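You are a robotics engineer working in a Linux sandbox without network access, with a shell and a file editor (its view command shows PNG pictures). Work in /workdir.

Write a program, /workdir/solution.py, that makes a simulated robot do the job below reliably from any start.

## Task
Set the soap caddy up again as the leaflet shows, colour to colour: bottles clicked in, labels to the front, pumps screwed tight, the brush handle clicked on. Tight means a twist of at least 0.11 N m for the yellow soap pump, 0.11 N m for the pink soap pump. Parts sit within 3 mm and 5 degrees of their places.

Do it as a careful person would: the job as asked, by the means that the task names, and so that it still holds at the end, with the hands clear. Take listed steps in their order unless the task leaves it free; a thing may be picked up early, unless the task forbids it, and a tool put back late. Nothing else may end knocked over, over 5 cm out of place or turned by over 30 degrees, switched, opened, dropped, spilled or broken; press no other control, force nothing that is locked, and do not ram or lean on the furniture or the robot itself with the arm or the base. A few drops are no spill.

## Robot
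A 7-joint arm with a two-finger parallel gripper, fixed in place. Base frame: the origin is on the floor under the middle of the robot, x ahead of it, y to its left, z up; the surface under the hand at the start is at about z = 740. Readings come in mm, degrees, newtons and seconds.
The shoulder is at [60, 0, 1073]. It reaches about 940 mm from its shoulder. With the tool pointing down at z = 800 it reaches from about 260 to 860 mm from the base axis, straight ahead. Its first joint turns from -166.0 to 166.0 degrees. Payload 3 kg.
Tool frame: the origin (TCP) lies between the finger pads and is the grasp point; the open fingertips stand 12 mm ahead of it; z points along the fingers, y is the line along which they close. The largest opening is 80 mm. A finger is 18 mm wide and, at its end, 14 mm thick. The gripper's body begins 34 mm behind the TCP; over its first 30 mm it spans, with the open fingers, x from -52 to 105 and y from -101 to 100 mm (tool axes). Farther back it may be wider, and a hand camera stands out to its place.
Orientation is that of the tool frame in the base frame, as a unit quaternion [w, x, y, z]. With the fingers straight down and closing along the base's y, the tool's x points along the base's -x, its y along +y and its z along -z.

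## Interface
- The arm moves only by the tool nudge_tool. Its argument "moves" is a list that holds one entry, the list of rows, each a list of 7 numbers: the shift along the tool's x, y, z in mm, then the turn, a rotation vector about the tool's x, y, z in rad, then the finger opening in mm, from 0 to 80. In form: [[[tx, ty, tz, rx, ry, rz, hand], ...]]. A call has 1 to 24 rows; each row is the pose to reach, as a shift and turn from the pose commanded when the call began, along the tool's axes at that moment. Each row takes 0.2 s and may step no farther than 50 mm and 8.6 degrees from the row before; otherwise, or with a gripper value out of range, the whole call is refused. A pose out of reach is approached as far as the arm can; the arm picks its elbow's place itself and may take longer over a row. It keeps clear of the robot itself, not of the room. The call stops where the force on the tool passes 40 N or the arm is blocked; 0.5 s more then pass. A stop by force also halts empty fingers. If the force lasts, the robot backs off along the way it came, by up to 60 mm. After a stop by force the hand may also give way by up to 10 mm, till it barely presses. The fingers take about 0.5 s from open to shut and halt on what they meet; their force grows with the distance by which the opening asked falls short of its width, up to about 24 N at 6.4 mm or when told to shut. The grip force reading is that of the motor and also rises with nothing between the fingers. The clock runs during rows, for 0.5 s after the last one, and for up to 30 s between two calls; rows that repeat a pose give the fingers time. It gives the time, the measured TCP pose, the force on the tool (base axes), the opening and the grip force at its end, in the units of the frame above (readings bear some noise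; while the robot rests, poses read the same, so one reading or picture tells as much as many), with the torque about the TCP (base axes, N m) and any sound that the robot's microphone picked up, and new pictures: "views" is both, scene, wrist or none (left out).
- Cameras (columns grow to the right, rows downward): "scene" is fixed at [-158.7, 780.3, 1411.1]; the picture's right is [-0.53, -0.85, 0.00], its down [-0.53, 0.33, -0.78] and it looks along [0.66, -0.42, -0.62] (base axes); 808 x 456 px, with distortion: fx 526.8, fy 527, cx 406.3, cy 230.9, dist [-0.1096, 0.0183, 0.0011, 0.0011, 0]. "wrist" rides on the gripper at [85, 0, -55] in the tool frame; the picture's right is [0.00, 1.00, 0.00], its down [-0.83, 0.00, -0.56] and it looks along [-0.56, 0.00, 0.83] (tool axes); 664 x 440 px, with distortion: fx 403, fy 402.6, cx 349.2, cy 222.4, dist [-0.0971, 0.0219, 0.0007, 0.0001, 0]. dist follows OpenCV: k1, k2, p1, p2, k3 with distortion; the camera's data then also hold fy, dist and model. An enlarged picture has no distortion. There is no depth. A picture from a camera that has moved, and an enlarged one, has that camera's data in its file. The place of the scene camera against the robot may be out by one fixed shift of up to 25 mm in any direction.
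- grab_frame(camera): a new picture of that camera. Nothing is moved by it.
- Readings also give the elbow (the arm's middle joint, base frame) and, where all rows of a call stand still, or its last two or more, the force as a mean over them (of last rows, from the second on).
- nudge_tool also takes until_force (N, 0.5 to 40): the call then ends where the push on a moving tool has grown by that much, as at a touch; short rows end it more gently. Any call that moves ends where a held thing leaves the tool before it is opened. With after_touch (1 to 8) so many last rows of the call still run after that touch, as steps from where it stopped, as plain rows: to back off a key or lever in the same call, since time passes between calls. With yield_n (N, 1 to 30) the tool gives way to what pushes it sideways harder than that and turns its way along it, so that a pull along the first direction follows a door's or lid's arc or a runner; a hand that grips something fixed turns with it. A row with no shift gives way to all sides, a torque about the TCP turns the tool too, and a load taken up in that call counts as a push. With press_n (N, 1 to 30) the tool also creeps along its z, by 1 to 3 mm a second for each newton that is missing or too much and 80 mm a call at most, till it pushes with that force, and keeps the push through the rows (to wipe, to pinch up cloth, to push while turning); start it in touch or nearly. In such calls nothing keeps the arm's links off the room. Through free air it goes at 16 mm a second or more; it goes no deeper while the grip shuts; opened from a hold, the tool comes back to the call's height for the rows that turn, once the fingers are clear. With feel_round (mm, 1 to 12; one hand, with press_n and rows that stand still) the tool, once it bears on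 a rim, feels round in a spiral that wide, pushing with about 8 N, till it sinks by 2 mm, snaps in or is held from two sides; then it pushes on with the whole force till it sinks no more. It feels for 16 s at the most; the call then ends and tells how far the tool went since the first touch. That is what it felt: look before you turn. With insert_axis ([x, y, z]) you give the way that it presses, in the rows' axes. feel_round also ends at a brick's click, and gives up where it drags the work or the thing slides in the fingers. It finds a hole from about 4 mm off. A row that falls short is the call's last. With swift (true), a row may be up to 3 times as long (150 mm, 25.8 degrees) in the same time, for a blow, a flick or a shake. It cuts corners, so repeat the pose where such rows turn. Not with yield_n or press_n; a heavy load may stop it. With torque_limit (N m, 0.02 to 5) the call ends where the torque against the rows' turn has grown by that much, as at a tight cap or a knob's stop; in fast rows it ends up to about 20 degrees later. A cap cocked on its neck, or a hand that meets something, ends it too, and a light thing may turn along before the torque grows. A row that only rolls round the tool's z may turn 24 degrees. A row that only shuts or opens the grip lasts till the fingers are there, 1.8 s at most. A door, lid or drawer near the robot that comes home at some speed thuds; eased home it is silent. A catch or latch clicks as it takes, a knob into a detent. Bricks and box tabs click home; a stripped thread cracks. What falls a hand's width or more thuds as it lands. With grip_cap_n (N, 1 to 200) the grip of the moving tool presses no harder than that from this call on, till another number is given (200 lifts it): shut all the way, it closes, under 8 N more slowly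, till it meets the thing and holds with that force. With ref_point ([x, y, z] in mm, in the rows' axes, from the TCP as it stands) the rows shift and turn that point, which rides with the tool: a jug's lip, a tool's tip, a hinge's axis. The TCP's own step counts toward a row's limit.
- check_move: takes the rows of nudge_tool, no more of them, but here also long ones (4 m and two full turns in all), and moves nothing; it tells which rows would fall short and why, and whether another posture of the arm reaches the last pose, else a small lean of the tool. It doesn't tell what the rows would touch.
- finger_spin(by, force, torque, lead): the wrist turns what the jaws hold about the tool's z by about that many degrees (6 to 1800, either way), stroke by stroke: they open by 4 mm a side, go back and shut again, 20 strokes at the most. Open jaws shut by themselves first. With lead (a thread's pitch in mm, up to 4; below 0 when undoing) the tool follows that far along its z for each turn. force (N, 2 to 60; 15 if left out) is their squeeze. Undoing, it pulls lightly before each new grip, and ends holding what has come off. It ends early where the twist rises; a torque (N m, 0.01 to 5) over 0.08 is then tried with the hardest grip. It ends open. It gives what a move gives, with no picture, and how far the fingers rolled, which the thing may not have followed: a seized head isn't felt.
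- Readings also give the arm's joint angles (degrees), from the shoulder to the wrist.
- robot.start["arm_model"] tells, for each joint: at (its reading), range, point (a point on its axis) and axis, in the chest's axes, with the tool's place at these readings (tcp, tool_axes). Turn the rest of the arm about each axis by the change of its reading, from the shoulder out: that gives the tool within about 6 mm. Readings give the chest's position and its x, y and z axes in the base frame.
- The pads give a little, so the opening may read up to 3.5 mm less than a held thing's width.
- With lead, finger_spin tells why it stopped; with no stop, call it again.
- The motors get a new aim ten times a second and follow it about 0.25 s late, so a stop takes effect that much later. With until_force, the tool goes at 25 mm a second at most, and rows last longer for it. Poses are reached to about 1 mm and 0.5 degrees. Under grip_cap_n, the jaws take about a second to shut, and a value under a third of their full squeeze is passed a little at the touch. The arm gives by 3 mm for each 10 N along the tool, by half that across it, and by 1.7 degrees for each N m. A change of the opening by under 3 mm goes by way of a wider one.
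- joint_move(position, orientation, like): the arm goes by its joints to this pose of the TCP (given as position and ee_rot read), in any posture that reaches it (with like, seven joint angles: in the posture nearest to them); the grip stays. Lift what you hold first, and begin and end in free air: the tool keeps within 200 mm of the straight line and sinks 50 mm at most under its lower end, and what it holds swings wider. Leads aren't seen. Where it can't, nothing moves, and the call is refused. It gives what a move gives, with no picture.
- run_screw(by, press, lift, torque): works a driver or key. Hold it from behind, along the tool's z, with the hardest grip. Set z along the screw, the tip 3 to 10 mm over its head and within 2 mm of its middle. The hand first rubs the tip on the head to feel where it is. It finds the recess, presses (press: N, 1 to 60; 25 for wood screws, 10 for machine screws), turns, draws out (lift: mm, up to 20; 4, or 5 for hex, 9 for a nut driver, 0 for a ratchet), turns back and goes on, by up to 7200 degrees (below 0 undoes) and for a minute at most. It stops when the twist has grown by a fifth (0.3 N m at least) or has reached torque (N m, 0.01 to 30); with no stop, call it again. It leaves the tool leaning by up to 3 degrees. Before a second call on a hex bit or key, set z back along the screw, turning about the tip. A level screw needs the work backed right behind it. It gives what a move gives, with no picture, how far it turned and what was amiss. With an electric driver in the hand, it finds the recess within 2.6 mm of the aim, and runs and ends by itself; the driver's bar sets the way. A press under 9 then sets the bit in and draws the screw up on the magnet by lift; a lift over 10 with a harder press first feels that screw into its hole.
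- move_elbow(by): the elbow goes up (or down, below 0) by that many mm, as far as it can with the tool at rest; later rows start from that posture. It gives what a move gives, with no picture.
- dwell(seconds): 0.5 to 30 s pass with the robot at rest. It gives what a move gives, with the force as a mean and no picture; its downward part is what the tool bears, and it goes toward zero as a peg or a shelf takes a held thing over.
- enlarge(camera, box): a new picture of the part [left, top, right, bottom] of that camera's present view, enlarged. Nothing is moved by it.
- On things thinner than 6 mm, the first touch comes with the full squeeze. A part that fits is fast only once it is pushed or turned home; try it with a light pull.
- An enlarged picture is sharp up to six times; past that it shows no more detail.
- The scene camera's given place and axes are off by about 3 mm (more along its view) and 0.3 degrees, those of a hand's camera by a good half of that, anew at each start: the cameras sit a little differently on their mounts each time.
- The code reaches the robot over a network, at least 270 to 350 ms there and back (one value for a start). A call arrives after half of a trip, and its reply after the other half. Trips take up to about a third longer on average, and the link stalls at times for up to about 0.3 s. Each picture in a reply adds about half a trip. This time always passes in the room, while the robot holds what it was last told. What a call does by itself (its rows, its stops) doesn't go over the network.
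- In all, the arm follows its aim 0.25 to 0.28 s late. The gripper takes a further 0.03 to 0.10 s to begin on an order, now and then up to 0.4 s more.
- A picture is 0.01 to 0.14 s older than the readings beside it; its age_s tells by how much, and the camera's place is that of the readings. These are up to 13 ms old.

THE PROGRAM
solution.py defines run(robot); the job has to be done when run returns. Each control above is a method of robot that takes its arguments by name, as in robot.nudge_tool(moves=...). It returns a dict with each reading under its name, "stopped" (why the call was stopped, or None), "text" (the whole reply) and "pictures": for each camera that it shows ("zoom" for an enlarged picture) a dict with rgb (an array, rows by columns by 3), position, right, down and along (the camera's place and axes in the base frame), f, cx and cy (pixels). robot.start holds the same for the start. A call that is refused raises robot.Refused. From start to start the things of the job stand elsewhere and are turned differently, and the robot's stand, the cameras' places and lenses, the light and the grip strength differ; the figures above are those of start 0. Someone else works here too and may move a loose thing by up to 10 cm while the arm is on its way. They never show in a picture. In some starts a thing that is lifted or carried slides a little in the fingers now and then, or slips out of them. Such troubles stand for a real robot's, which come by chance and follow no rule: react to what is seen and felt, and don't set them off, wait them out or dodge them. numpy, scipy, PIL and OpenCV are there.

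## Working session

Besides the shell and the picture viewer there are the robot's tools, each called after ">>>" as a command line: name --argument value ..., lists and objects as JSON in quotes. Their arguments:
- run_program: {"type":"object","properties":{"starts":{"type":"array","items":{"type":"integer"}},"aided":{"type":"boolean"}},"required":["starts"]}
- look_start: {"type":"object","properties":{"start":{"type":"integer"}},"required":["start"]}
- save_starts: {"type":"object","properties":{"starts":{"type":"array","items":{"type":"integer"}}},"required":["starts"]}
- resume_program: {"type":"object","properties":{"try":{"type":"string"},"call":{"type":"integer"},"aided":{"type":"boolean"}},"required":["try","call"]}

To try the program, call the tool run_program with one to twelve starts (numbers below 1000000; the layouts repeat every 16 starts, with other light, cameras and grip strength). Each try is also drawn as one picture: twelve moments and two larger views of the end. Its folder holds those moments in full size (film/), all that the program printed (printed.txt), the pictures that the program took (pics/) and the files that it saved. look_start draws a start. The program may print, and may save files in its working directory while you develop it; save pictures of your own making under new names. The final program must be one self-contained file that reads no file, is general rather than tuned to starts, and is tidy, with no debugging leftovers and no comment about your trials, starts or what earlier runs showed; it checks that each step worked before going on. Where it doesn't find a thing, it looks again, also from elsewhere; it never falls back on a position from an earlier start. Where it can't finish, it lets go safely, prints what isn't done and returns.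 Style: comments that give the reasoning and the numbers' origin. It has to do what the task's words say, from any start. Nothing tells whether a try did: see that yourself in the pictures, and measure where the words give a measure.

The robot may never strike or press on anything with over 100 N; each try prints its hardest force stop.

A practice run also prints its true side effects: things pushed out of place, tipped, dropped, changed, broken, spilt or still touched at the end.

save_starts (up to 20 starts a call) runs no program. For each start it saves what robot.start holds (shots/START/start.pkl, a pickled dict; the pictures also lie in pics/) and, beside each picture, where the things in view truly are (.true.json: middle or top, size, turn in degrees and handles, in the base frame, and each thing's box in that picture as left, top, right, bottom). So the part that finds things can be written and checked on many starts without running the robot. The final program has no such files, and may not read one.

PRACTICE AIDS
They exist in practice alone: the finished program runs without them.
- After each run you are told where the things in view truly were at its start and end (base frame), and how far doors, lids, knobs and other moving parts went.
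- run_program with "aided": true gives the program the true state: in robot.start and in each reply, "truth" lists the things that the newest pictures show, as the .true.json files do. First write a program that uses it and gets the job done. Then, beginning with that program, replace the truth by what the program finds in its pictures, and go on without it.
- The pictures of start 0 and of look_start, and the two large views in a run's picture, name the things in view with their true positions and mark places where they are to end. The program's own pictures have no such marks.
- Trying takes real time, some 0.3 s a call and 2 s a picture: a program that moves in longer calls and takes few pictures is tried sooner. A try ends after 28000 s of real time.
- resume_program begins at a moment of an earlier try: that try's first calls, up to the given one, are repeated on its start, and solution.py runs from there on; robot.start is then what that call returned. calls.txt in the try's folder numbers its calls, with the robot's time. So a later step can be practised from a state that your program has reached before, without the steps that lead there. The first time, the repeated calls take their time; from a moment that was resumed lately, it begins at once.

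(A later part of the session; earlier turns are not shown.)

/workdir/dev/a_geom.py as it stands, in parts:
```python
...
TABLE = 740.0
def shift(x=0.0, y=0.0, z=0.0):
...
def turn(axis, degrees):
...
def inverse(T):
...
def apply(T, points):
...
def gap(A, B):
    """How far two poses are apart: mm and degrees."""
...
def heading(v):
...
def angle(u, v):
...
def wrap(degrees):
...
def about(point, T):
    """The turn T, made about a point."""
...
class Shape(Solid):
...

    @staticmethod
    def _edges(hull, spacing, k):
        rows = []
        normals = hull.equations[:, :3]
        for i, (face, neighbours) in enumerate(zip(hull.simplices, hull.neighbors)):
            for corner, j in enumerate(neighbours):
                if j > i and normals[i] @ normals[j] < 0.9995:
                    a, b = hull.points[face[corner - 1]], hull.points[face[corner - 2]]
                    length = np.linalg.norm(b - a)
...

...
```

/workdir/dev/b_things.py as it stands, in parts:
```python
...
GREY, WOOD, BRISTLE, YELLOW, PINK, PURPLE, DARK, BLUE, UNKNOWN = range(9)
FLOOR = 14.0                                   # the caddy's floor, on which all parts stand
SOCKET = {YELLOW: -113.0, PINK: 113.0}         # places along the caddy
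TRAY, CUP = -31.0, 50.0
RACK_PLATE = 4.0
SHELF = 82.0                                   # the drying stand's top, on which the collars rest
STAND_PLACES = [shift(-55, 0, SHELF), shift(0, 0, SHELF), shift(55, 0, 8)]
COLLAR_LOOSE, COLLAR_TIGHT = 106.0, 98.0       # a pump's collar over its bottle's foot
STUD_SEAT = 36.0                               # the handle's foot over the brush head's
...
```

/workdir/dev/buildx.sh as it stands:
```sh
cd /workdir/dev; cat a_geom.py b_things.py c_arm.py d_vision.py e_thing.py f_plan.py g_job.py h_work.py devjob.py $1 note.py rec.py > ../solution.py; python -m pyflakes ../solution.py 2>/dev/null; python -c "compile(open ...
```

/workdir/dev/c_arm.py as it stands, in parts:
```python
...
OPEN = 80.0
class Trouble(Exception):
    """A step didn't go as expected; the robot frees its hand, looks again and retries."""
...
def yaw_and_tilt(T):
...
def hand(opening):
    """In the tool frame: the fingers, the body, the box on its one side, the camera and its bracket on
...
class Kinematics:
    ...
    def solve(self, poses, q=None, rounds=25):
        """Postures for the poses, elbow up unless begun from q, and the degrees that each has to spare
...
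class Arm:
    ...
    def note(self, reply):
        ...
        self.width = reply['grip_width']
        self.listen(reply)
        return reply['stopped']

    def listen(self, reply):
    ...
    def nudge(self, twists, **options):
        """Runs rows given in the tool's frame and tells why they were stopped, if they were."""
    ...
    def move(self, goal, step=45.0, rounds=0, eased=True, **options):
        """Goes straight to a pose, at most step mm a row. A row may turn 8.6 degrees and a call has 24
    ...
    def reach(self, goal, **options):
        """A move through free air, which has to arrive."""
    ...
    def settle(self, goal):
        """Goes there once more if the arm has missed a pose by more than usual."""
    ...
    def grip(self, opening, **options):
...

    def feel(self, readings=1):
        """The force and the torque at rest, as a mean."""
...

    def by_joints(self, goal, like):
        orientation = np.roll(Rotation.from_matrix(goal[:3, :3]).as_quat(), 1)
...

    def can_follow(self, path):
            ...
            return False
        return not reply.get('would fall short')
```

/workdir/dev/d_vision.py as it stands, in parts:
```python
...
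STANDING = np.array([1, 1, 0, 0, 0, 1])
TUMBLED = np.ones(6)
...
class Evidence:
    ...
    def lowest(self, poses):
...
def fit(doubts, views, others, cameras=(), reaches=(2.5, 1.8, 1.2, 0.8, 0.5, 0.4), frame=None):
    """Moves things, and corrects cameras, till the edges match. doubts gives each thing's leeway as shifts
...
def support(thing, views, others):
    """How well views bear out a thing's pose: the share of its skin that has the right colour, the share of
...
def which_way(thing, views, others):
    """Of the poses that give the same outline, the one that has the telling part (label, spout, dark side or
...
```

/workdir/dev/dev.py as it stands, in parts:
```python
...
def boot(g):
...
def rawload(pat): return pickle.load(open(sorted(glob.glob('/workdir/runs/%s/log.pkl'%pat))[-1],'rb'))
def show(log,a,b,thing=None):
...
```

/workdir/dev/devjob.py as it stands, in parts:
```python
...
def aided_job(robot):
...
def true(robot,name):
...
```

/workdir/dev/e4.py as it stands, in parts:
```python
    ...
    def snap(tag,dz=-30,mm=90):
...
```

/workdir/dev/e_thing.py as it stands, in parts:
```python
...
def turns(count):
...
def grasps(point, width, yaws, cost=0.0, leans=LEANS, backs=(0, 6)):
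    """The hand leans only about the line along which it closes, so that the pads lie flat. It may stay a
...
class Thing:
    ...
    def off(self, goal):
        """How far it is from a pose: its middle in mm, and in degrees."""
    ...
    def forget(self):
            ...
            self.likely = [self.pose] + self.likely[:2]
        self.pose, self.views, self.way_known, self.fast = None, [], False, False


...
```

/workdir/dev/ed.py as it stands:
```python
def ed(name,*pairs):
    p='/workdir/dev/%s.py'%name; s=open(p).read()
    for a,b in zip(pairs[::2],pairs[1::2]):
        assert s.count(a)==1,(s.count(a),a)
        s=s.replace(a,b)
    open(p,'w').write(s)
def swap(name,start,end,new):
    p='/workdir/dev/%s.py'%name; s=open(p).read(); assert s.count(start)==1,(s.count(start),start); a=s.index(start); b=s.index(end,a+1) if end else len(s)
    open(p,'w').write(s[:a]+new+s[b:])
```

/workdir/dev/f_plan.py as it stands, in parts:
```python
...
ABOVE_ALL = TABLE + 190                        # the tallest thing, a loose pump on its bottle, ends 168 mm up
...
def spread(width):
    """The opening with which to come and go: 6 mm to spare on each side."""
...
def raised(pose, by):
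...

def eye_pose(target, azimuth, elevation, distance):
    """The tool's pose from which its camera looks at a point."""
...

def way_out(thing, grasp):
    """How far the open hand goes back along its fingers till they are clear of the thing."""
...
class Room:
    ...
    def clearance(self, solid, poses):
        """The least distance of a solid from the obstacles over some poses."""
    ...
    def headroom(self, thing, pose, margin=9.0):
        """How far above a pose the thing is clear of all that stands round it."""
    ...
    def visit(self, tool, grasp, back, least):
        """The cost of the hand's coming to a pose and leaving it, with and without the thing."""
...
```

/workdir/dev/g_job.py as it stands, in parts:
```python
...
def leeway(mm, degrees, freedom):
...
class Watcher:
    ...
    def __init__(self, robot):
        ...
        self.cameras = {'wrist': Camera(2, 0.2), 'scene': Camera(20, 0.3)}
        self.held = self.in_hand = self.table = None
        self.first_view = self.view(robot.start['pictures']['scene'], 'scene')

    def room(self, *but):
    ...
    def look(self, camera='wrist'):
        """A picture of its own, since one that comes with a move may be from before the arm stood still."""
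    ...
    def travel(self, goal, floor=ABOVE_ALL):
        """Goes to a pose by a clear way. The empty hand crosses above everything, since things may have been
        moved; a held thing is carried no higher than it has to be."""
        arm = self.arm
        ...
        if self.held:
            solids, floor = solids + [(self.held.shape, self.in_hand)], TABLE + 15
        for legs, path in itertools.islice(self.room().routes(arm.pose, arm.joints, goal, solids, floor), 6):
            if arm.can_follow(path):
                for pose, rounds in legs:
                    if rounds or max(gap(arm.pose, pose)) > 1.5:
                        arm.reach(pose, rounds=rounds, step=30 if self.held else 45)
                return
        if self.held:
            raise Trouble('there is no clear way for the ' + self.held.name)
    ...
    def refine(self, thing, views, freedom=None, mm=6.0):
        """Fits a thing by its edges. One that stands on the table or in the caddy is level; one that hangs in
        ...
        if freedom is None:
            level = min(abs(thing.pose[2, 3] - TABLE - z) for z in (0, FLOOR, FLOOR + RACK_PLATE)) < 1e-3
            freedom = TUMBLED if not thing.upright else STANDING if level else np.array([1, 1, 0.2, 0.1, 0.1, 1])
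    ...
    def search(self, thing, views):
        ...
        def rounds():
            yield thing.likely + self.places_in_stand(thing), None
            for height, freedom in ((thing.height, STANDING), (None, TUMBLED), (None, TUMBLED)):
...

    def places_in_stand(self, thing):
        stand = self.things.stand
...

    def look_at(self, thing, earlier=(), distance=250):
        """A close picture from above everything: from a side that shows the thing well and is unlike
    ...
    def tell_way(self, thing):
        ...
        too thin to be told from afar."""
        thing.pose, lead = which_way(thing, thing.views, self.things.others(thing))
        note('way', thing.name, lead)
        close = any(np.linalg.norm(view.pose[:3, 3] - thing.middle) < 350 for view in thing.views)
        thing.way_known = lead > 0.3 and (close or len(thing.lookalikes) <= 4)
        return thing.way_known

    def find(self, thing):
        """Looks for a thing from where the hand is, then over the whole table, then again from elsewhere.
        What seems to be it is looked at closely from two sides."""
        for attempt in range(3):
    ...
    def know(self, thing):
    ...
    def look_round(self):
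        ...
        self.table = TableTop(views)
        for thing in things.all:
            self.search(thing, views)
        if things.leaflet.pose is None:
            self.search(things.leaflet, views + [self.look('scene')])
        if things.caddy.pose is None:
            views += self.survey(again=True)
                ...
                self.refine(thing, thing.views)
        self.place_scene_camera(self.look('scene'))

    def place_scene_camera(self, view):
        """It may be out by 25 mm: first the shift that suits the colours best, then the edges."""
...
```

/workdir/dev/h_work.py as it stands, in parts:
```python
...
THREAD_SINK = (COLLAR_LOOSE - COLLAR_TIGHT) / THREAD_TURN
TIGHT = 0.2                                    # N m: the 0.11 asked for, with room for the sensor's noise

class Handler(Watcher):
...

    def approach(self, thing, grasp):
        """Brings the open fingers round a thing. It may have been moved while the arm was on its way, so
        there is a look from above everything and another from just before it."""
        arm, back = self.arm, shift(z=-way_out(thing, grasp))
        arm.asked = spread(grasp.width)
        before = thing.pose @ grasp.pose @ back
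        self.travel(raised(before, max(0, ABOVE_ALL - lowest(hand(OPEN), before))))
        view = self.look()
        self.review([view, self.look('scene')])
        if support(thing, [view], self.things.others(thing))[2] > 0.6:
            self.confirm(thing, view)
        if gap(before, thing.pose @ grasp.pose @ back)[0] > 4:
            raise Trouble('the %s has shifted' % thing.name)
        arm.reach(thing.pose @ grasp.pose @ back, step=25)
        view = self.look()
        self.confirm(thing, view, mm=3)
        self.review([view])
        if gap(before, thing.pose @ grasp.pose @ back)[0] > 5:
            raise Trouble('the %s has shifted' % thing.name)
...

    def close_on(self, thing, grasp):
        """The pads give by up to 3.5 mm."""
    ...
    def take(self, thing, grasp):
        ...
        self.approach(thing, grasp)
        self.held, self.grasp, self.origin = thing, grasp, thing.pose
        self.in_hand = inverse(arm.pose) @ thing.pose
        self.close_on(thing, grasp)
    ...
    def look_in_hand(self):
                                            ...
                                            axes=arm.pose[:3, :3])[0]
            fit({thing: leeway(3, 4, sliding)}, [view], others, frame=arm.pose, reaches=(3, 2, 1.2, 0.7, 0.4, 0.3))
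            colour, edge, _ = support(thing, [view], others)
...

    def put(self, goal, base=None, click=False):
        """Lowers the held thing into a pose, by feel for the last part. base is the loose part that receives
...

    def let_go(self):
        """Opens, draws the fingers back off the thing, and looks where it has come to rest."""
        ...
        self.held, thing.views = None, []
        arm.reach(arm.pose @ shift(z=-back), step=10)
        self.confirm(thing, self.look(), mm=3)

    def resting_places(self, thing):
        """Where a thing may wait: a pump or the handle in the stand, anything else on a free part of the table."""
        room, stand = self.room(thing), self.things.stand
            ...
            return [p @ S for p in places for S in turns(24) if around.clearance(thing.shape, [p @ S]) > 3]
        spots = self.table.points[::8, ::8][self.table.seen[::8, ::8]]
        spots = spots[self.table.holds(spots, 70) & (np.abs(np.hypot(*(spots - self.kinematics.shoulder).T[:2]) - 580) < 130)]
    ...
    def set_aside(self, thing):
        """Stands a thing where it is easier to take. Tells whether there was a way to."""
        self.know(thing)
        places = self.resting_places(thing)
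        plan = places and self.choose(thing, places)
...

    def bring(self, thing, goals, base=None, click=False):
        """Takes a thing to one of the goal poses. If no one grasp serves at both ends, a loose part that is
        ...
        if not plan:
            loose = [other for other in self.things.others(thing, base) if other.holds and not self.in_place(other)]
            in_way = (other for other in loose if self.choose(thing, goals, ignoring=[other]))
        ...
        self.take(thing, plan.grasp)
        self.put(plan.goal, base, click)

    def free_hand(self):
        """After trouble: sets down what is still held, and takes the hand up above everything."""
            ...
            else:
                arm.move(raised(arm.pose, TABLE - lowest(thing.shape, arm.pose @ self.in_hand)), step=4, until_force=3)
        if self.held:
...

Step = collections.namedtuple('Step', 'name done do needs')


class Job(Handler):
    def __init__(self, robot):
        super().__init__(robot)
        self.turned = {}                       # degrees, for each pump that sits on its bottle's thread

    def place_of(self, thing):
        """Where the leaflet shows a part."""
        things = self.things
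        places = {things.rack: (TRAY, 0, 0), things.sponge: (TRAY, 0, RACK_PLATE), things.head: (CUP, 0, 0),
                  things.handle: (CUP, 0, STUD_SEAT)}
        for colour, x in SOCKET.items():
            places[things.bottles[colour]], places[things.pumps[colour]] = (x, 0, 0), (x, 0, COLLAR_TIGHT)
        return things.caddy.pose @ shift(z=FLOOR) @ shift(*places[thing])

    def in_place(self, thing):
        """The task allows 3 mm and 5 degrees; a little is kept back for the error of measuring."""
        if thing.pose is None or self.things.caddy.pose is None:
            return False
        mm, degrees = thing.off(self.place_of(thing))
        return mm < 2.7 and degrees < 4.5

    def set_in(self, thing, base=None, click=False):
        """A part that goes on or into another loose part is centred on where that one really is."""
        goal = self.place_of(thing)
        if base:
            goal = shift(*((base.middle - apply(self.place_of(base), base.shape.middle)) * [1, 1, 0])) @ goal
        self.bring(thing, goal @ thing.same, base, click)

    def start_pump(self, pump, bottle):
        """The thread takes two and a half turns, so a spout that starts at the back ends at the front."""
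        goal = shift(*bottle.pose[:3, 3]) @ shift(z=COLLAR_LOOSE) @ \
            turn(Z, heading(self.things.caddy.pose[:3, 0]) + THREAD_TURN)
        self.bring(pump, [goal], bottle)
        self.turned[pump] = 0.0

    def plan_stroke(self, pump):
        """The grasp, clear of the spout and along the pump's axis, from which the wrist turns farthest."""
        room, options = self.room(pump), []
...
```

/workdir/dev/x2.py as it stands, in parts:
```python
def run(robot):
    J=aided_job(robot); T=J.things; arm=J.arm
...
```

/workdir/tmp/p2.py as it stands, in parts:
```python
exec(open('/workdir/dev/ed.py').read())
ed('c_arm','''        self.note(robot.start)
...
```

```bash
cd /workdir/dev; export OMP_NUM_THREADS=1 OPENBLAS_NUM_THREADS=1
cat > ../tmp/p3.py <<'EOF'
exec(open('/workdir/dev/ed.py').read())
swap('c_arm','    def feel(self','    def by_joints(','''    def creep(self, goal, step=5.0):
        """A slow move among things, which ends at any touch; tells whether there was one."""
        return bool(self.move(goal, step=step, eased=False, until_force=3.5))

    def press(self, force, rows=16):
        """Bears straight down and gives way sideways, so that chamfers guide the hand and don't shove the
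        caddy, which slides at about 3 N."""
        self.nudge(np.zeros((rows, 6)), press_n=force, yield_n=1, insert_axis=(-self.pose[2, :3]).tolist())

    @property
    def twist(self):
        """The torque against a clockwise turn of the tool while it points down."""
        return self.reading['wrist_torque'][2]

''')
ed('e_thing',"        self.pose, self.views, self.way_known, self.fast = None, [], False, False\n","        self.pose, self.views, self.way_known = None, [], False\n")
ed('g_job','''            solids, floor = solids + [(self.held.shape, self.in_hand)], TABLE + 15
''','''            solids.append((self.held.shape, self.in_hand))
            floor = TABLE + 15 if self.things.others() == self.things.all else floor
''','''                for pose, rounds in legs:
                    if rounds or max(gap(arm.pose, pose)) > 1.5:
                        arm.reach(pose, rounds=rounds, step=30 if self.held else 45)
                return
''','''                for pose, rounds in legs:
                    if rounds or max(gap(arm.aim, pose)) > 2:
                        arm.reach(pose, rounds=rounds, step=35 if self.held else 48)
                return
''','''        """Goes to a pose by a clear way. The empty hand crosses above everything, since things may have been
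        moved; a held thing is carried no higher than it has to be."""''','''        """Goes to a pose by a clear way. The empty hand crosses above everything, since things may have been
        moved; a held thing is carried no higher than it has to be, as long as all things' places are known."""''',
'yield thing.likely + self.places_in_stand(thing), None','yield thing.likely + self.usual_places(thing), None')
swap('g_job','    def places_in_stand(self','    def look_at(','''    def usual_places(self, thing):
        """A pump or the handle may hang in any of the stand's holes."""
        stand = self.things.stand
        if stand.pose is None or thing.height == TABLE:
            return []
        return [stand.pose @ shift(x, 0, thing.height - TABLE) for x in STAND_HOLES]

    def set_level(self, thing):
        """A thing found within the fit's error of standing on the table or in the caddy does stand there. The
        sponge looks the same upside down: it is taken to have turned as little as can be."""
        if thing is self.things.sponge:
            top = thing.likely[0][:3, 2] if thing.likely else Z
            if thing.pose[:3, 2] @ top < 0 if abs(thing.pose[2, 2]) < 0.5 else thing.pose[2, 2] < 0:
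                thing.pose = thing.pose @ about(thing.shape.middle * Z, turn(Y, 180))
        floor = min(LEVELS, key=lambda z: abs(thing.pose[2, 3] - z))
        if angle(thing.pose[:3, 2], Z) < 5 and abs(thing.pose[2, 3] - floor) < 3 and thing.height == TABLE:
            level = turn(Z, heading(thing.pose[:3, 0]))
            thing.pose = shift(*(thing.middle - apply(level, thing.shape.middle))[:2], floor) @ level

''')
ed('g_job','level = min(abs(thing.pose[2, 3] - TABLE - z) for z in (0, FLOOR, FLOOR + RACK_PLATE)) < 1e-3','level = np.abs(LEVELS - thing.pose[2, 3]).min() < 0.01')
swap('g_job','        thing.pose, lead = which_way(thing, thing.views','    def find(','''        pose, lead = which_way(thing, thing.views, self.things.others(thing))
        note('way', thing.name, lead)
        close = any(np.linalg.norm(view.pose[:3, 3] - thing.middle) < 400 for view in thing.views)
        sure = lead > 0.25 and (close or len(thing.lookalikes) <= 4)
        if sure or not thing.way_known:
            thing.pose, thing.way_known = pose, sure
        return thing.way_known

''')
ed('b_things','STAND_PLACES = [shift(-55, 0, SHELF), shift(0, 0, SHELF), shift(55, 0, 8)]\n','STAND_HOLES = (-55.0, 0.0, 55.0)\nLEVELS = TABLE + np.array([0, FLOOR, FLOOR + RACK_PLATE])\n')
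ed('g_job','''        self.held = self.in_hand = self.table = None
''','''        self.held = self.in_hand = self.table = None
        self.calibrated = False
''','''        self.place_scene_camera(self.look('scene'))
''','''        self.place_scene_camera(self.look('scene'))
        self.calibrated = True
''','''        for thing in things.all:
            self.search(thing, views)
''','''        for thing in things.all:
            thing.forget()
        for thing in things.all:
            self.search(thing, views)
''')
swap('h_work','    def approach(self','    def close_on(','''    def approach(self, thing, grasp):
        """Brings the open fingers round a thing. It may have been moved while the arm was on its way, so
        there is a look from above everything and another from just before it."""
        arm, before = self.arm, grasp.pose @ shift(z=-way_out(thing, grasp))
        arm.asked, planned = spread(grasp.width), thing.pose @ before
        self.travel(raised(planned, max(0, ABOVE_ALL - lowest(hand(OPEN), planned))))
        for near, pose in ((False, before), (True, grasp.pose)):
            views = [self.look()] + ([] if near else [self.look('scene')])
            self.review(views)
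            if near or support(thing, views[:1], self.things.others(thing))[2] > 0.6:
                self.confirm(thing, views[0], mm=3 if near else 6)
            if gap(planned, thing.pose @ before)[0] > 5:
                raise Trouble('the %s has shifted' % thing.name)
            if arm.creep(thing.pose @ pose):
                raise Trouble('the fingers touched something on the way to the ' + thing.name)
        arm.settle(thing.pose @ grasp.pose)

''')
ed('h_work','''        self.held, self.grasp, self.origin = thing, grasp, thing.pose
''','''        self.held, self.grasp, self.origin, thing.fast = thing, grasp, thing.pose, False
''','fit({thing: leeway(3, 4, sliding)}','fit({thing: leeway(2, 2, sliding)}')
swap('h_work','    def put(self','    def let_go(','''    def track(self, base, view):
        """Measures a thing that may have been nudged, and gives its move, which what stands in it shares."""
        others, before = self.things.others(base), base.pose
        if support(base, [view], others)[2] < 0.15:
            return np.eye(4)
        self.refine(base, [view], STANDING * (1, 1, 1, 1, 1, len(base.same) < 4), mm=3.5 if base is self.things.caddy else 1.5)
        moved = base.pose @ inverse(before)
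        note('track', base.name, base.pose[:2, 3] - before[:2, 3], gap(before, base.pose)[1])
        for other in others:
            inside = apply(inverse(before), other.pose[:3, 3])[:2]
            if other is not self.held and other.pose[2, 3] > before[2, 3] + 2 \\
                    and (np.abs(inside) < base.shape.corners.max(0)[:2]).all():
                other.pose = moved @ other.pose
        return moved

    def put(self, goal, bases=(), click=False):
        """Lowers the held thing into a pose, by feel for the last part. bases are the loose things that
        receive it, the lowest first, which are measured once more from close by."""
        thing, arm = self.held, self.arm
        hover = self.room().headroom(thing, goal)
        self.travel(raised(goal, hover) @ inverse(self.in_hand))
        for _ in range(3):
            view = self.look_in_hand()
            self.review([view])
            for base in bases:
                middle, moved = base.middle, self.track(base, view)
                goal = (moved if base is bases[0] else shift(*(base.middle - middle))) @ goal
            tool = goal @ inverse(self.in_hand)
            arm.reach(raised(tool, hover), step=10)
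            arm.heard = []
            if hover > 18:
                arm.creep(raised(tool, 12))
            # A catch takes 3 to 6 N to snap.
            for force in (6, 11, 16) if click else (4,):
                arm.press(force)
                high, thing.fast = arm.pose[2, 3] - tool[2, 3], arm.heard[-1:] == ['snap']
                note('put', thing.name, force, 'high', high, arm.pose[:2, 3] - tool[:2, 3], arm.reading['force'], arm.heard)
                if thing.fast or high > 8 and force > 6:
                    break
            if high > SEATED and not thing.fast:   # it may have slid down in the fingers since the last look
                self.look_in_hand()
                high = thing.pose[2, 3] - goal[2, 3]
            if thing.fast or high < SEATED and not click:
                thing.pose = goal
                return self.let_go()
            arm.reach(raised(tool, hover), step=8)
        raise Trouble('the %s does not go into its place' % thing.name)

''')
swap('h_work','''        """Where a thing may wait''','        spots = self.table.points','''        """Where a thing may wait: a pump in the stand, anything else on a free part of the table."""
        room = self.room(thing)
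        if thing in self.things.pumps.values():
            around = self.room(thing, self.things.stand)
            places = [place @ S for place in self.usual_places(thing) for S in turns(24)]
            return [place for place in places if around.clearance(thing.shape, [place]) > 3]
''')
swap('h_work','    def bring(self','        self.know(thing)\n        plan = self.choose(thing, goals)','''    def bring(self, thing, goals, bases, click=False):
        """Takes a thing to one of the goal poses. If no one grasp serves at both ends, a loose part that is
        in the way is moved first, or the thing itself is set down and taken anew."""
''')
ed('h_work','self.things.others(thing, base) if','self.things.others(thing, *bases) if','self.put(plan.goal, base, click)','self.put(plan.goal, bases, click)',
'''                arm.move(raised(arm.pose, TABLE - lowest(thing.shape, arm.pose @ self.in_hand)), step=4, until_force=3)''','''                arm.creep(raised(arm.pose, TABLE - lowest(thing.shape, arm.pose @ self.in_hand)))''',
'TIGHT = 0.2                                    # N m: the 0.11 asked for, with room for the sensor\'s noise','TIGHT = 0.15                                   # N m: the 0.11 asked for, and three times the noise of a mean of four readings\nSEATED = 4.5                                   # mm: half the depth of the tray, the shallowest of the places')
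swap('h_work','Step = collections','''def run(robot)''','''Step = collections.namedtuple('Step', 'name done do needs')


class Job(Handler):
    def __init__(self, robot):
        super().__init__(robot)
        self.turned = {}                       # degrees, for each pump that sits on its bottle's thread
        self.inspected = False

    def place_of(self, thing):
        """Where the leaflet shows a part."""
        things = self.things
        places = {things.rack: (TRAY, 0, 0), things.sponge: (TRAY, 0, RACK_PLATE), things.head: (CUP, 0, 0),
                  things.handle: (CUP, 0, STUD_SEAT)}
        for colour, x in SOCKET.items():
            places[things.bottles[colour]], places[things.pumps[colour]] = (x, 0, 0), (x, 0, COLLAR_TIGHT)
        return things.caddy.pose @ shift(z=FLOOR) @ shift(*places[thing])

    def usual_places(self, thing):
        places = super().usual_places(thing)
        if thing.holds and self.things.caddy.pose is not None:
            places.append(self.place_of(thing))
            if thing in self.things.pumps.values():
                places.append(raised(places[-1], COLLAR_LOOSE - COLLAR_TIGHT))
        return places

    def in_place(self, thing):
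        """Within the task's 3 mm and 5 degrees."""
        if thing.pose is None or self.things.caddy.pose is None:
            return False
        mm, degrees = thing.off(self.place_of(thing))
        return mm < 3 and degrees < 5

    def set_in(self, thing, base=None, click=False):
        """A part that goes on or into another loose part is centred on where that one really is."""
        goal, bases = self.place_of(thing), [self.things.caddy]
        if base:
            goal = shift(*((base.middle - apply(self.place_of(base), base.shape.middle)) * [1, 1, 0])) @ goal
            bases.append(base)
        self.bring(thing, goal @ thing.same, bases, click)

    def started(self, pump, bottle):
        """Whether a pump is on its thread; one that is tight with its spout astray has to be started anew."""
        if pump not in self.turned or pump.pose is None or bottle.pose is None:
            return False
        x, y, z = apply(inverse(bottle.pose), pump.pose[:3, 3])
        return np.hypot(x, y) < 5 and z < COLLAR_LOOSE + SEATED and self.turned[pump] < THREAD_TURN + 180 \\
            and not (pump.fast and bottle.fast and not self.in_place(pump))

    def start_pump(self, pump, bottle):
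        """The thread takes two and a half turns, so a spout that starts at the back ends at the front."""
        if np.linalg.norm(pump.pose[:2, 3] - bottle.pose[:2, 3]) < 5:
            self.know(pump)
            self.turned.setdefault(pump, 0.0)
            while self.turned[pump] > -20:
                self.stroke(pump, bottle, -30 - self.turned[pump])
        self.turned.pop(pump, None)
        goal = bottle.pose @ shift(z=COLLAR_LOOSE) @ turn(Z, THREAD_TURN)
        self.bring(pump, [goal], [self.things.caddy, bottle])
        self.turned[pump], bottle.fast = 0.0, False    # handling a pump on its bottle lets the bottle's catch go

    def plan_stroke(self, pump, wanted):
        """The grasp, clear of the spout and along the pump's axis, from which the wrist turns farthest."""
        room, options = self.room(pump), []
        steps = np.copysign(np.arange(0, min(300, abs(wanted) + 15), 15), wanted)
        low, high = self.kinematics.limits[:, 6]
        for yaw in (90, 270, 65, 115, 245, 295):
            grasp = grasps((0, 0, 17.5), 34, [yaw], leans=[0], backs=[0])[0]
            tools = pump.pose @ grasp.pose @ np.array([turn(Z, by) for by in steps])
            (q,), (spare,) = self.kinematics.solve(tools[:1])
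            if spare > 5 and room.visit(tools[0], grasp, 55, 3) < np.inf:
                free = [low + 12 < q[6] + by < high - 12 and room.clearance(hand(spread(34)), [tool]) > 5
                        for by, tool in zip(steps, tools)]
                options.append((min(abs(wanted), 15 * ((free + [False]).index(False) - 1)), grasp))
        by, grasp = max(options, key=lambda option: option[0], default=(0, None))
        if by <= 0:
            raise Trouble('there is no room to turn the ' + pump.name)
        return grasp, np.copysign(by, wanted)

    def stroke(self, pump, bottle, wanted):
        """Takes a pump by its collar and turns it along its thread by as much of so many degrees as the wrist
        allows. Tells whether it came to be tight."""
        arm, bottle.fast, pump.fast = self.arm, False, False
        sunk = THREAD_SINK * np.clip(self.turned[pump], 0, THREAD_TURN)
        pump.pose = shift(*bottle.pose[:3, 3]) @ shift(z=COLLAR_LOOSE - sunk) @ turn(Z, heading(pump.pose[:3, 0]))
        grasp, by = self.plan_stroke(pump, wanted)
        tool, arm.asked = pump.pose @ grasp.pose, spread(grasp.width)
        self.travel(raised(tool, 50))
        if arm.creep(tool):
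            pump.forget()
            raise Trouble('the fingers touched the ' + pump.name)
        arm.settle(tool)
        self.close_on(pump, grasp)
        start = arm.pose
        # A stop comes a quarter of a second late, so the rows are short where the thread should end.
        fast = by if by < 0 else np.clip(THREAD_TURN - 8 - self.turned[pump], 0, by)
        slow = min(by - fast, max(0, THREAD_TURN + 20 - self.turned[pump] - fast))
        stopped = self.roll(fast, 10) or self.roll(slow, 0.6) or self.roll(by - fast - slow, 3)
        rolled = wrap(heading(start[:3, 0]) - heading(arm.pose[:3, 0]) - by / 2) + by / 2
        self.turned[pump] += rolled
        pump.pose, pump.views = pump.pose @ turn(Z, -rolled) @ shift(z=-THREAD_SINK * rolled), []
        note('stroke', by, self.turned[pump], stopped, arm.reading['force'], arm.reading['wrist_torque'], arm.heard)
        tight = stopped and self.tighten()
        arm.grip(spread(grasp.width))
        arm.reach(raised(arm.pose, 50), step=20)
        return tight

    def roll(self, by, step):
        """Turns clockwise, seen from above, and sinks with the thread; tells whether the twist rose."""
        while abs(by) > 0.1:
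            part = np.clip(by, -24 * step, 24 * step)
            rows = min(24, int(np.ceil(abs(part) / step)))
            twists = np.arange(1, rows + 1)[:, None] / rows * [0, 0, part * THREAD_SINK, 0, 0, np.radians(part)]
            if self.arm.nudge(twists, **({'torque_limit': TIGHT} if by > 0 else {})):
                return True
            by -= part
        return False

    def tighten(self):
        """Goes on in steps of 0.6 degrees, each worth up to 0.2 N m, till the twist is enough."""
        arm = self.arm
        for _ in range(14):
            arm.nudge([[0, 0, 0, 0, 0, np.radians(0.6)]] * 2)
            felt = [arm.twist]
            while len(felt) < 4 and np.mean(felt) > TIGHT - 0.02:
                arm.note(self.robot.dwell(seconds=0.5))
                felt.append(arm.twist)
            note('tighten', np.array(felt))
            if np.mean(felt) >= TIGHT:
                return True
        return False

    def screw(self, pump, bottle):
        """Turns the pump down stroke by stroke till it is tight, and sees that it has come down all the way."""
        while self.turned[pump] < THREAD_TURN + 180:
            left = THREAD_TURN + 20 - self.turned[pump]
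            if self.stroke(pump, bottle, left if left > 15 else 60):
                pump.way_known, view = False, self.look()
                self.track(bottle, view)
                self.confirm(pump, view, mm=3)
                self.refine(pump, [view], np.array([0.3, 0.3, 1, 0.1, 0.1, 1]))
                high = pump.pose[2, 3] - bottle.pose[2, 3] - COLLAR_TIGHT
                note('tight', high, pump.off(self.place_of(pump)))
                pump.fast = high < 3
                if pump.fast:
                    return self.know(pump)
                self.turned[pump] += THREAD_TURN   # jammed part way down, so it is to be taken off again
        raise Trouble('the %s does not get tight' % pump.name)

    def click_again(self, bottle, pump):
        """Takes the bottle from the side, under its pump, and presses it home. The pads also square it up."""
        arm = self.arm
        holds = [g for z, cost in ((78, 0), (68, 0.5), (84, 1)) for g in grasps(
            (0, 0, z), 54, range(0, 360, 90), cost, leans=(38, -38, 46, -46, 54, -54, 62, -62), backs=(14, 20, 26))]
        plan = self.choose(bottle, holds=holds)
        if not plan:
            raise Trouble('there is no way to press the ' + bottle.name)
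        note('side', plan.cost, np.degrees(yaw_and_tilt(plan.grasp.pose)[1]), plan.grasp.pose[:3, 3])
        self.approach(bottle, plan.grasp)
        square = self.place_of(bottle) @ inverse(bottle.pose)
        arm.reach(square @ arm.aim)
        arm.heard = []
        self.close_on(bottle, plan.grasp)
        for force in (7, 12, 17):
            if arm.heard[-1:] != ['snap']:
                arm.press(force, rows=8)
                note('again', force, arm.reading['force'], arm.heard)
        arm.grip(spread(plan.grasp.width))
        arm.reach(arm.pose @ shift(z=-way_out(bottle, plan.grasp)), step=10)
        bottle.fast, view = arm.heard[-1:] == ['snap'], self.look()
        for thing in (bottle, pump):
            thing.pose, thing.views = square @ thing.pose, []
        self.confirm(bottle, view, mm=3)
        self.confirm(pump, view, mm=3)
        if not bottle.fast:
            raise Trouble('the %s did not click' % bottle.name)

    def inspect(self):
        """Measures the finished caddy from three sides, with every part free to be off in any way."""
        things, views = self.things, []
        for _ in range(3):
            views.append(self.look_at(things.caddy, views, distance=300))
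        self.review(views)
        self.refine(things.caddy, views)
        for part in filter(lambda thing: thing.holds, things.others()):
            part.views = views
            self.tell_way(part)
            fit({part: leeway(1.5, 2, TUMBLED)}, views, things.others(part))
            note('inspect', part.name, part.off(self.place_of(part)), self.borne_out(part, views))
        self.inspected = True

    def steps(self):
        """Looking comes first, then the leaflet's order."""
        things, at, partial = self.things, self.in_place, functools.partial

        def placing(thing, done, base=None, click=False):
            return Step('%s %s' % (thing.name, 'clicked in place' if click else 'in place'), done,
                        partial(self.set_in, thing, base, click), [thing, base])

        steps = [Step('the table looked over', lambda: self.calibrated, self.look_round, None)]
        steps += [Step(thing.name + ' found', lambda t=thing: t.pose is not None, partial(self.find, thing), [])
                  for thing in things.all]
        steps += [placing(thing, partial(at, thing), base)
                  for thing, base in ((things.rack, None), (things.sponge, things.rack), (things.head, None))]
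        pairs = list(zip(things.pumps.values(), things.bottles.values()))
        steps += [placing(bottle, lambda p=pump, b=bottle: at(b) and (b.fast or p in self.turned), click=True)
                  for pump, bottle in pairs]
        for pump, bottle in pairs:
            steps += [Step(pump.name + ' on its bottle', partial(self.started, pump, bottle),
                           partial(self.start_pump, pump, bottle), [pump, bottle]),
                      Step(pump.name + ' tight', lambda p=pump: p.fast, partial(self.screw, pump, bottle), [pump, bottle]),
                      Step(bottle.name + ' still clicked in', lambda b=bottle: b.fast,
                           partial(self.click_again, bottle, pump), [pump, bottle])]
        steps.append(placing(things.handle, lambda: at(things.handle) and things.handle.fast, things.head, True))
        return steps + [Step('the result checked', lambda: self.inspected, self.inspect, [])]

    def work(self):
        """Always does the first step that isn't done, so that what comes undone is made good. It gives up
        when a step has failed seven times, and then tells which steps are left."""
        steps, failures = self.steps(), collections.Counter()
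        for _ in range(100):
            step = next((step for step in steps if not step.done()), None)
            if step is None or failures[step.name] == 7:
                break
            self.inspected = False
            try:
                step.do()
            except (Trouble, self.robot.Refused) as trouble:
                print('%s: %s' % (step.name, trouble))
                self.free_hand()
            failures[step.name] += not step.done()
            note('done', step.name, step.done())
        return [step.name for step in steps if not step.done()]


''')
EOF
python ../tmp/p3.py; grep -n "STAND_PLACES\|places_in_stand\|\.feel(\|self.creep" *_*.py | grep -v shapes_dev
```

```text
(no output)
```

```bash
cd /workdir/dev; export OMP_NUM_THREADS=1 OPENBLAS_NUM_THREADS=1
cat > ../tmp/p4.py <<'EOF'
exec(open('/workdir/dev/ed.py').read())
ed('c_arm',"        return not reply.get('would fall short')","        self.listen(reply)\n        return not reply.get('would fall short')")
ed('f_plan','def eye_pose(','''def above_all(pose):
    """The pose, raised till the whole hand is above everything."""
    return raised(pose, max(0, ABOVE_ALL - lowest(hand(OPEN), pose)))


def eye_pose(''')
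ed('h_work','self.travel(raised(planned, max(0, ABOVE_ALL - lowest(hand(OPEN), planned))))','self.travel(above_all(planned))',
'STANDING * (1, 1, 1, 1, 1, len(base.same) < 4)','STANDING',
'self.travel(raised(tool, 50))','self.travel(above_all(tool))','arm.reach(raised(arm.pose, 50), step=20)','arm.reach(above_all(arm.aim), step=25)',
"        self.turned[pump], bottle.fast = 0.0, False    # handling a pump on its bottle lets the bottle's catch go\n","        self.turned[pump] = 0.0\n",
"        arm, bottle.fast, pump.fast = self.arm, False, False\n","        arm, pump.fast = self.arm, False\n        bottle.fast = False                    # handling the pump lets the bottle's catch go\n",
'''        arm.reach(arm.pose @ shift(z=-back), step=10)
        self.confirm(thing, self.look(), mm=3)''','''        arm.reach(arm.pose @ shift(z=-back), step=15)
        thing.fast = thing.fast and arm.heard[-1] == 'snap'
        self.confirm(thing, self.look(), mm=3)''',
"'name done do needs'","'name done do'",
'''    def started(self, pump, bottle):''','''    @staticmethod
    def sits_on(pump, bottle):
        if pump.pose is None or bottle.pose is None:
            return False
        x, y, z = apply(inverse(bottle.pose), pump.pose[:3, 3])
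        return np.hypot(x, y) < 5 and abs(z - COLLAR_LOOSE) < 12

    def started(self, pump, bottle):''',
'''        if pump not in self.turned or pump.pose is None or bottle.pose is None:
            return False
        x, y, z = apply(inverse(bottle.pose), pump.pose[:3, 3])
        return np.hypot(x, y) < 5 and z < COLLAR_LOOSE + SEATED and self.turned[pump] < THREAD_TURN + 180 \\
''','''        return self.sits_on(pump, bottle) and self.turned.get(pump, np.inf) < THREAD_TURN + 180 \\
''','if np.linalg.norm(pump.pose[:2, 3] - bottle.pose[:2, 3]) < 5:','if self.sits_on(pump, bottle):')
swap('h_work','    def free_hand(self):','# -----','''    def put_back(self):
        """Sets the held thing down where it came from or on a free place, and at the last where it is."""
        arm, thing = self.arm, self.held
        for goal in [self.origin] + self.resting_places(thing)[::7] + [None]:
            if not self.held or arm.width < self.grasp.width - 8:
                return
            try:
                if goal is None:
                    arm.creep(raised(arm.pose, TABLE - lowest(thing.shape, arm.pose @ self.in_hand)))
                else:
                    arm.move(raised(arm.pose, self.room().headroom(thing, arm.pose @ self.in_hand)), step=10)
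                    self.put(goal)
            except Trouble as trouble:
                print('putting the %s back: %s' % (thing.name, trouble))

    def free_hand(self):
        """After trouble: lets go safely, and takes the hand up above everything."""
        arm = self.arm
        if self.held:
            self.put_back()
        if self.held:
            self.held.pose = arm.pose @ self.in_hand
            self.held.forget()
            self.held = None
        if arm.asked == 0:
            arm.grip(spread(arm.width))
        if lowest(hand(OPEN), arm.pose) < ABOVE_ALL - 5:
            arm.move(arm.pose @ shift(z=-40), step=10)
            arm.move(above_all(arm.pose), step=25)
        arm.grip(OPEN)


''')
swap('h_work','    def steps(self):','def run(robot)','''    def steps(self):
        """Looking comes first, then the leaflet's order."""
        things, at, partial = self.things, self.in_place, functools.partial
        pairs = list(zip(things.pumps.values(), things.bottles.values()))

        def placing(thing, done, base=None, click=False):
            return Step('%s %s' % (thing.name, 'clicked in place' if click else 'in place'), done,
                        partial(self.set_in, thing, base, click))

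        def found(thing):                      # the job can be done without the leaflet and the stand
            spare = thing in (things.leaflet, things.stand) and self.failures[thing.name + ' found'] > 1
            return thing.pose is not None or spare

        steps = [Step('the table looked over', lambda: self.calibrated, self.look_round)]
        steps += [Step(thing.name + ' found', partial(found, thing), partial(self.find, thing)) for thing in things.all]
        steps += [placing(thing, partial(at, thing), base)
                  for thing, base in ((things.rack, None), (things.sponge, things.rack), (things.head, None))]
        steps += [placing(bottle, lambda p=pump, b=bottle: at(b) and (b.fast or self.sits_on(p, b)), click=True)
                  for pump, bottle in pairs]
        for pump, bottle in pairs:
            steps += [Step(pump.name + ' on its bottle', partial(self.started, pump, bottle),
                           partial(self.start_pump, pump, bottle)),
                      Step(pump.name + ' tight', lambda p=pump: p.fast, partial(self.screw, pump, bottle)),
                      Step(bottle.name + ' still clicked in', lambda b=bottle: b.fast,
                           partial(self.click_again, bottle, pump))]
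        steps.append(placing(things.handle, lambda: at(things.handle) and things.handle.fast, things.head, True))
        return steps + [Step('the result checked', lambda: self.inspected, self.inspect)]

    def work(self):
        """Always does the first step that isn't done, so that what comes undone is made good. It gives up
        when a step has failed seven times, and tells which steps are left."""
        steps = self.steps()
        for _ in range(100):
            step = next((step for step in steps if not step.done()), None)
            if step is None or self.failures[step.name] == 7:
                break
            self.inspected = False
            try:
                step.do()
            except (Trouble, self.robot.Refused) as trouble:
                print('%s: %s' % (step.name, trouble))
                self.free_hand()
            self.failures[step.name] += not step.done()
            note('done', step.name, step.done())
        self.free_hand()
        return [step.name for step in steps if not step.done()]


''')
ed('h_work',"        self.inspected = False\n\n    def place_of","        self.inspected, self.failures = False, collections.Counter()\n\n    def place_of")
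EOF
python ../tmp/p4.py
cat > x2.py <<'EOF'
def run(robot):
    J=aided_job(robot); T=J.things; arm=J.arm
    def trial(th,goal,up,cases):
        J.travel(raised(goal,J.room().headroom(th,goal))@inverse(J.in_hand)); J.look_in_hand(); tool=goal@inverse(J.in_hand)
        for off,f in cases:
            arm.reach(shift(*off,up)@tool,step=8); t0=arm.reading['t']; arm.heard=[]; p0=arm.pose
            arm.press(f); r=arm.reading
            print(off,f,'from',(p0-tool)[:3,3].round(1),'to',(arm.pose-tool)[:3,3].round(1),'turned %.1f'%gap(arm.pose,tool)[1],r['force'],arm.heard)
            arm.reach(raised(arm.pose,up+2),step=2); print('    up',arm.heard,arm.reading['force'],arm.width,true(robot,'yellow bottle'),true(robot,'yellow pump'))
            if arm.reading['force'][2]<-2: 
                arm.press(4); arm.nudge([[0,0,0,0,0,-.15],[0,0,0,0,0,-.3],[0,0,0,0,0,-.4]]); arm.reach(raised(arm.pose,up+2),step=2); print('    unscrewed',arm.reading['force'],true(robot,'yellow bottle'))
                if arm.reading['force'][2]<-2: return
    b=T.bottles[YELLOW]; J.set_in(b,click=True)
    u=T.pumps[YELLOW]; g=b.pose@shift(z=106)@turn(Z,180); p=J.choose(u,[g]); J.take(u,p.grasp)
    trial(u,p.goal,12,[((2,0),4),((0,-2),4),((-3,0),4),((0,3.5),4),((0,0),4)])
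EOF
bash buildx.sh x2.py
```

```text
(no output)
```

>>> run_program --starts '[0]' --aided true

```text
start 0: the program ran to its end; ended at 135 s after 65 calls; force stops 0; side effects: ss pump1 is still touched; picture: runs/028_start0/film.png
truly, at the start (base frame, mm): soap caddy middle [565.0, 379.0, 760.0], turned -144.0 degrees; sponge rack middle [469.0, 534.0, 763.0], turned 162.0 degrees; scouring sponge middle [546.0, 200.0, 768.0], turned -149.0 degrees; brush head middle [332.0, 747.0, 763.0], turned -2.0 degrees; dish soap bottle middle [336.0, 571.0, 796.0], turned 39.0 degrees; yellow soap pump middle [734.0, 341.0, 811.0], turned -70.0 degrees; hand soap bottle middle [405.0, 610.0, 796.0], turned 44.0 degrees; pink soap pump middle [752.0, 289.0, 811.0], turned -70.0 degrees; brush handle middle [781.0, 241.0, 806.0], turned -70.0 degrees; drying stand middle [762.0, 293.0, 781.0], turned -70.0 degrees
truly, at the end (base frame, mm): soap caddy middle [566.0, 379.0, 760.0], turned -144.0 degrees; sponge rack middle [469.0, 534.0, 763.0], turned 162.0 degrees; scouring sponge middle [546.0, 200.0, 768.0], turned -149.0 degrees; brush head middle [332.0, 747.0, 763.0], turned -2.0 degrees; dish soap bottle middle [657.0, 445.0, 811.0], turned -144.0 degrees; yellow soap pump middle [664.0, 435.0, 860.0], turned 36.0 degrees; hand soap bottle middle [405.0, 610.0, 796.0], turned 44.0 degrees; pink soap pump middle [752.0, 289.0, 811.0], turned -70.0 degrees; brush handle middle [781.0, 241.0, 806.0], turned -70.0 degrees; drying stand middle [762.0, 293.0, 781.0], turned -70.0 degrees; leaflet middle [753.0, 659.0, 873.0], turned -44.0 degrees
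(2, 0) 4 from [ 2.1  0.1 12.3] to [1.8 0.5 5.6] turned 0.2 [-1.6, -0.5, 4.6] []
    up [] [0.2, 1.2, -0.4] 32.4 [([657.0, 445.0, 810.0], -144.0, 0)] [([666.0, 434.0, 867.0], 36.0, 1)]
(0, -2) 4 from [ 0.9 -2.4  9.4] to [ 0.1 -1.3  5.3] turned 0.3 [0.7, 1.2, 3.3] ['snap']
    up ['snap', 'pop'] [0.5, 0.5, -0.7] 32.4 [([657.0, 445.0, 810.0], -144.0, 0)] [([664.0, 434.0, 867.0], 36.0, 1)]
(-3, 0) 4 from [-3.1 -0.1 10.9] to [-1.9  1.5 -1. ] turned 0.2 [-0.8, -1.0, 4.0] []
    up [] [-0.4, 0.4, -0.3] 32.4 [([657.0, 445.0, 811.0], -144.0, 0)] [([663.0, 436.0, 860.0], 36.0, 0)]
(0, 3.5) 4 from [-0.3  2.6 10.5] to [-0.6  3.  -0.9] turned 0.2 [-0.5, 0.2, 3.2] []
    up [] [0.3, -0.2, -0.2] 32.4 [([657.0, 445.0, 810.0], -144.0, 0)] [([664.0, 437.0, 860.0], 36.0, 0)]
(0, 0) 4 from [ 0.1 -0.4 10.1] to [-0.7  1.5 -0.7] turned 0.4 [-2.9, 0.2, 4.6] []
    up [] [0.6, 0.4, 0.4] 32.4 [([657.0, 445.0, 811.0], -144.0, 0)] [([664.0, 435.0, 860.0], 36.0, 0)]
calls 65 cpu 10
```

```bash
cd /workdir/dev; export OMP_NUM_THREADS=1 OPENBLAS_NUM_THREADS=1
cat > ../tmp/t11.py <<'EOF'
exec(open('/workdir/dev/dev.py').read()); boot(globals())
log=rawload('028*')
print([(i,h) for i,(n,k,r) in enumerate(log) for h in re.findall(r'heard: ([^\n;]*)',r.get('text',''))])
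show(log,21,26); show(log,40,52)
EOF
python ../tmp/t11.py | sed "s/'insert': \[[^]]*\]//"; grep -v PRINT ../runs/028*/notes.txt
```

```text
[(21, 'snap'), (46, 'pop'), (47, 'snap'), (48, 'pop')]
21 nudge 16x[0.0,0.0,0.0,0.0,0.0,0.0] g0 {'press_': 6,'yield_': 1,} t51.6 p[657.2,445.2,836.8] y35.9 f[-0.12,0.15,1.19] tq0.04 w54.0 H:snap
22 nudge 1x[0.0,0.0,0.0,0.0,0.0,0.0] g66  t53.2 p[657.2,445.2,836.9] y35.9 f[0.12,-0.06,-0.44] tq0.01 w65.9
23 nudge 6x[0.0,-0.0,-48.2,-0.0,-0.0,-0.0] g66  t55.2 p[657.2,445.4,883.2] y35.9 f[-0.2,-0.5,0.2] tq0.00 w65.9
24 grab_ wrist
25 check
26 nudge 2x[0.3,-0.4,-57.8,-0.0,-0.0,-0.0] g46  t58.8 p[654.8,445.7,940.8] y35.9 f[-0.3,-0.5,0.2] tq-0.02 w45.9
40 grab_ wrist
41 nudge 15x[2.2,0.1,75.1,-0.3,-0.1,-0.0] g0  t89.8 p[660.2,443.1,889.1] y170.5 f[-0.5,0.2,0.2] tq0.01 w32.4
42 nudge 16x[0.0,0.0,0.0,0.0,0.0,0.0] g0 {'press_': 4,'yield_': 1,} t93.8 p[659.9,443.5,882.4] y170.5 f[-0.65,0.64,2.73] tq0.01 w32.4
43 nudge 11x[0.0,0.1,-14.0,0.0,-0.0,-0.0] g0  t96.9 p[659.2,442.8,894.0] y170.5 f[0.2,1.2,-0.4] tq0.01 w32.4
44 grab_ scene
45 grab_ scene
46 nudge 2x[-1.2,2.4,6.9,-0.1,0.1,-0.2] g0  t99.0 p[659.0,440.6,886.2] y171.1 f[0.3,-0.2,-0.2] tq0.00 w32.4 H:pop
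47 nudge 16x[0.0,0.0,0.0,0.0,0.0,0.0] g0 {'press_': 4,'yield_': 1,} t103.1 p[658.2,441.7,882.1] y170.9 f[-0.61,0.8,2.91] tq-0.07 w32.4 H:snap
48 nudge 11x[0.1,0.1,-14.0,0.0,-0.0,-0.0] g0  t106.1 p[657.2,442.2,893.7] y171.1 f[0.5,0.5,-0.7] tq-0.01 w32.4 H:pop
49 grab_ scene
50 grab_ scene
51 nudge 2x[-3.0,-0.8,6.6,-0.0,-0.1,0.3] g0  t108.3 p[655.0,442.9,887.7] y170.5 f[0.0,1.5,0.0] tq0.01 w32.4
52 nudge 16x[0.0,0.0,0.0,0.0,0.0,0.0] g0 {'press_': 4,'yield_': 1,} t112.3 p[656.2,444.5,875.8] y170.5 f[0.33,0.65,1.86] tq-0.02 w32.4
[0] plan yellow bottle 0.39 tilt [0.0, 0.0] [0.0, 0.0, 83.0]
[12] in hand yellow bottle 0.86 [-0.51, -1.63, 2.16, 0.63, -0.98, -0.08]
[18] in hand yellow bottle 0.94 [-0.27, 0.75, 0.79, -0.58, 0.92, 0.04]
[18] track caddy [1.12, -0.55] 0.34
[21] put yellow bottle 6 high -3.18 [0.77, 1.06] [-0.4, -0.6, 4.4] ['snap']
[35] in hand yellow pump 0.85 [-1.08, -0.62, -0.5, 0.29, -0.01, -0.0]
[40] in hand yellow pump 0.83 [-0.39, -0.69, 0.9, 0.24, 0.07, -0.01]
```

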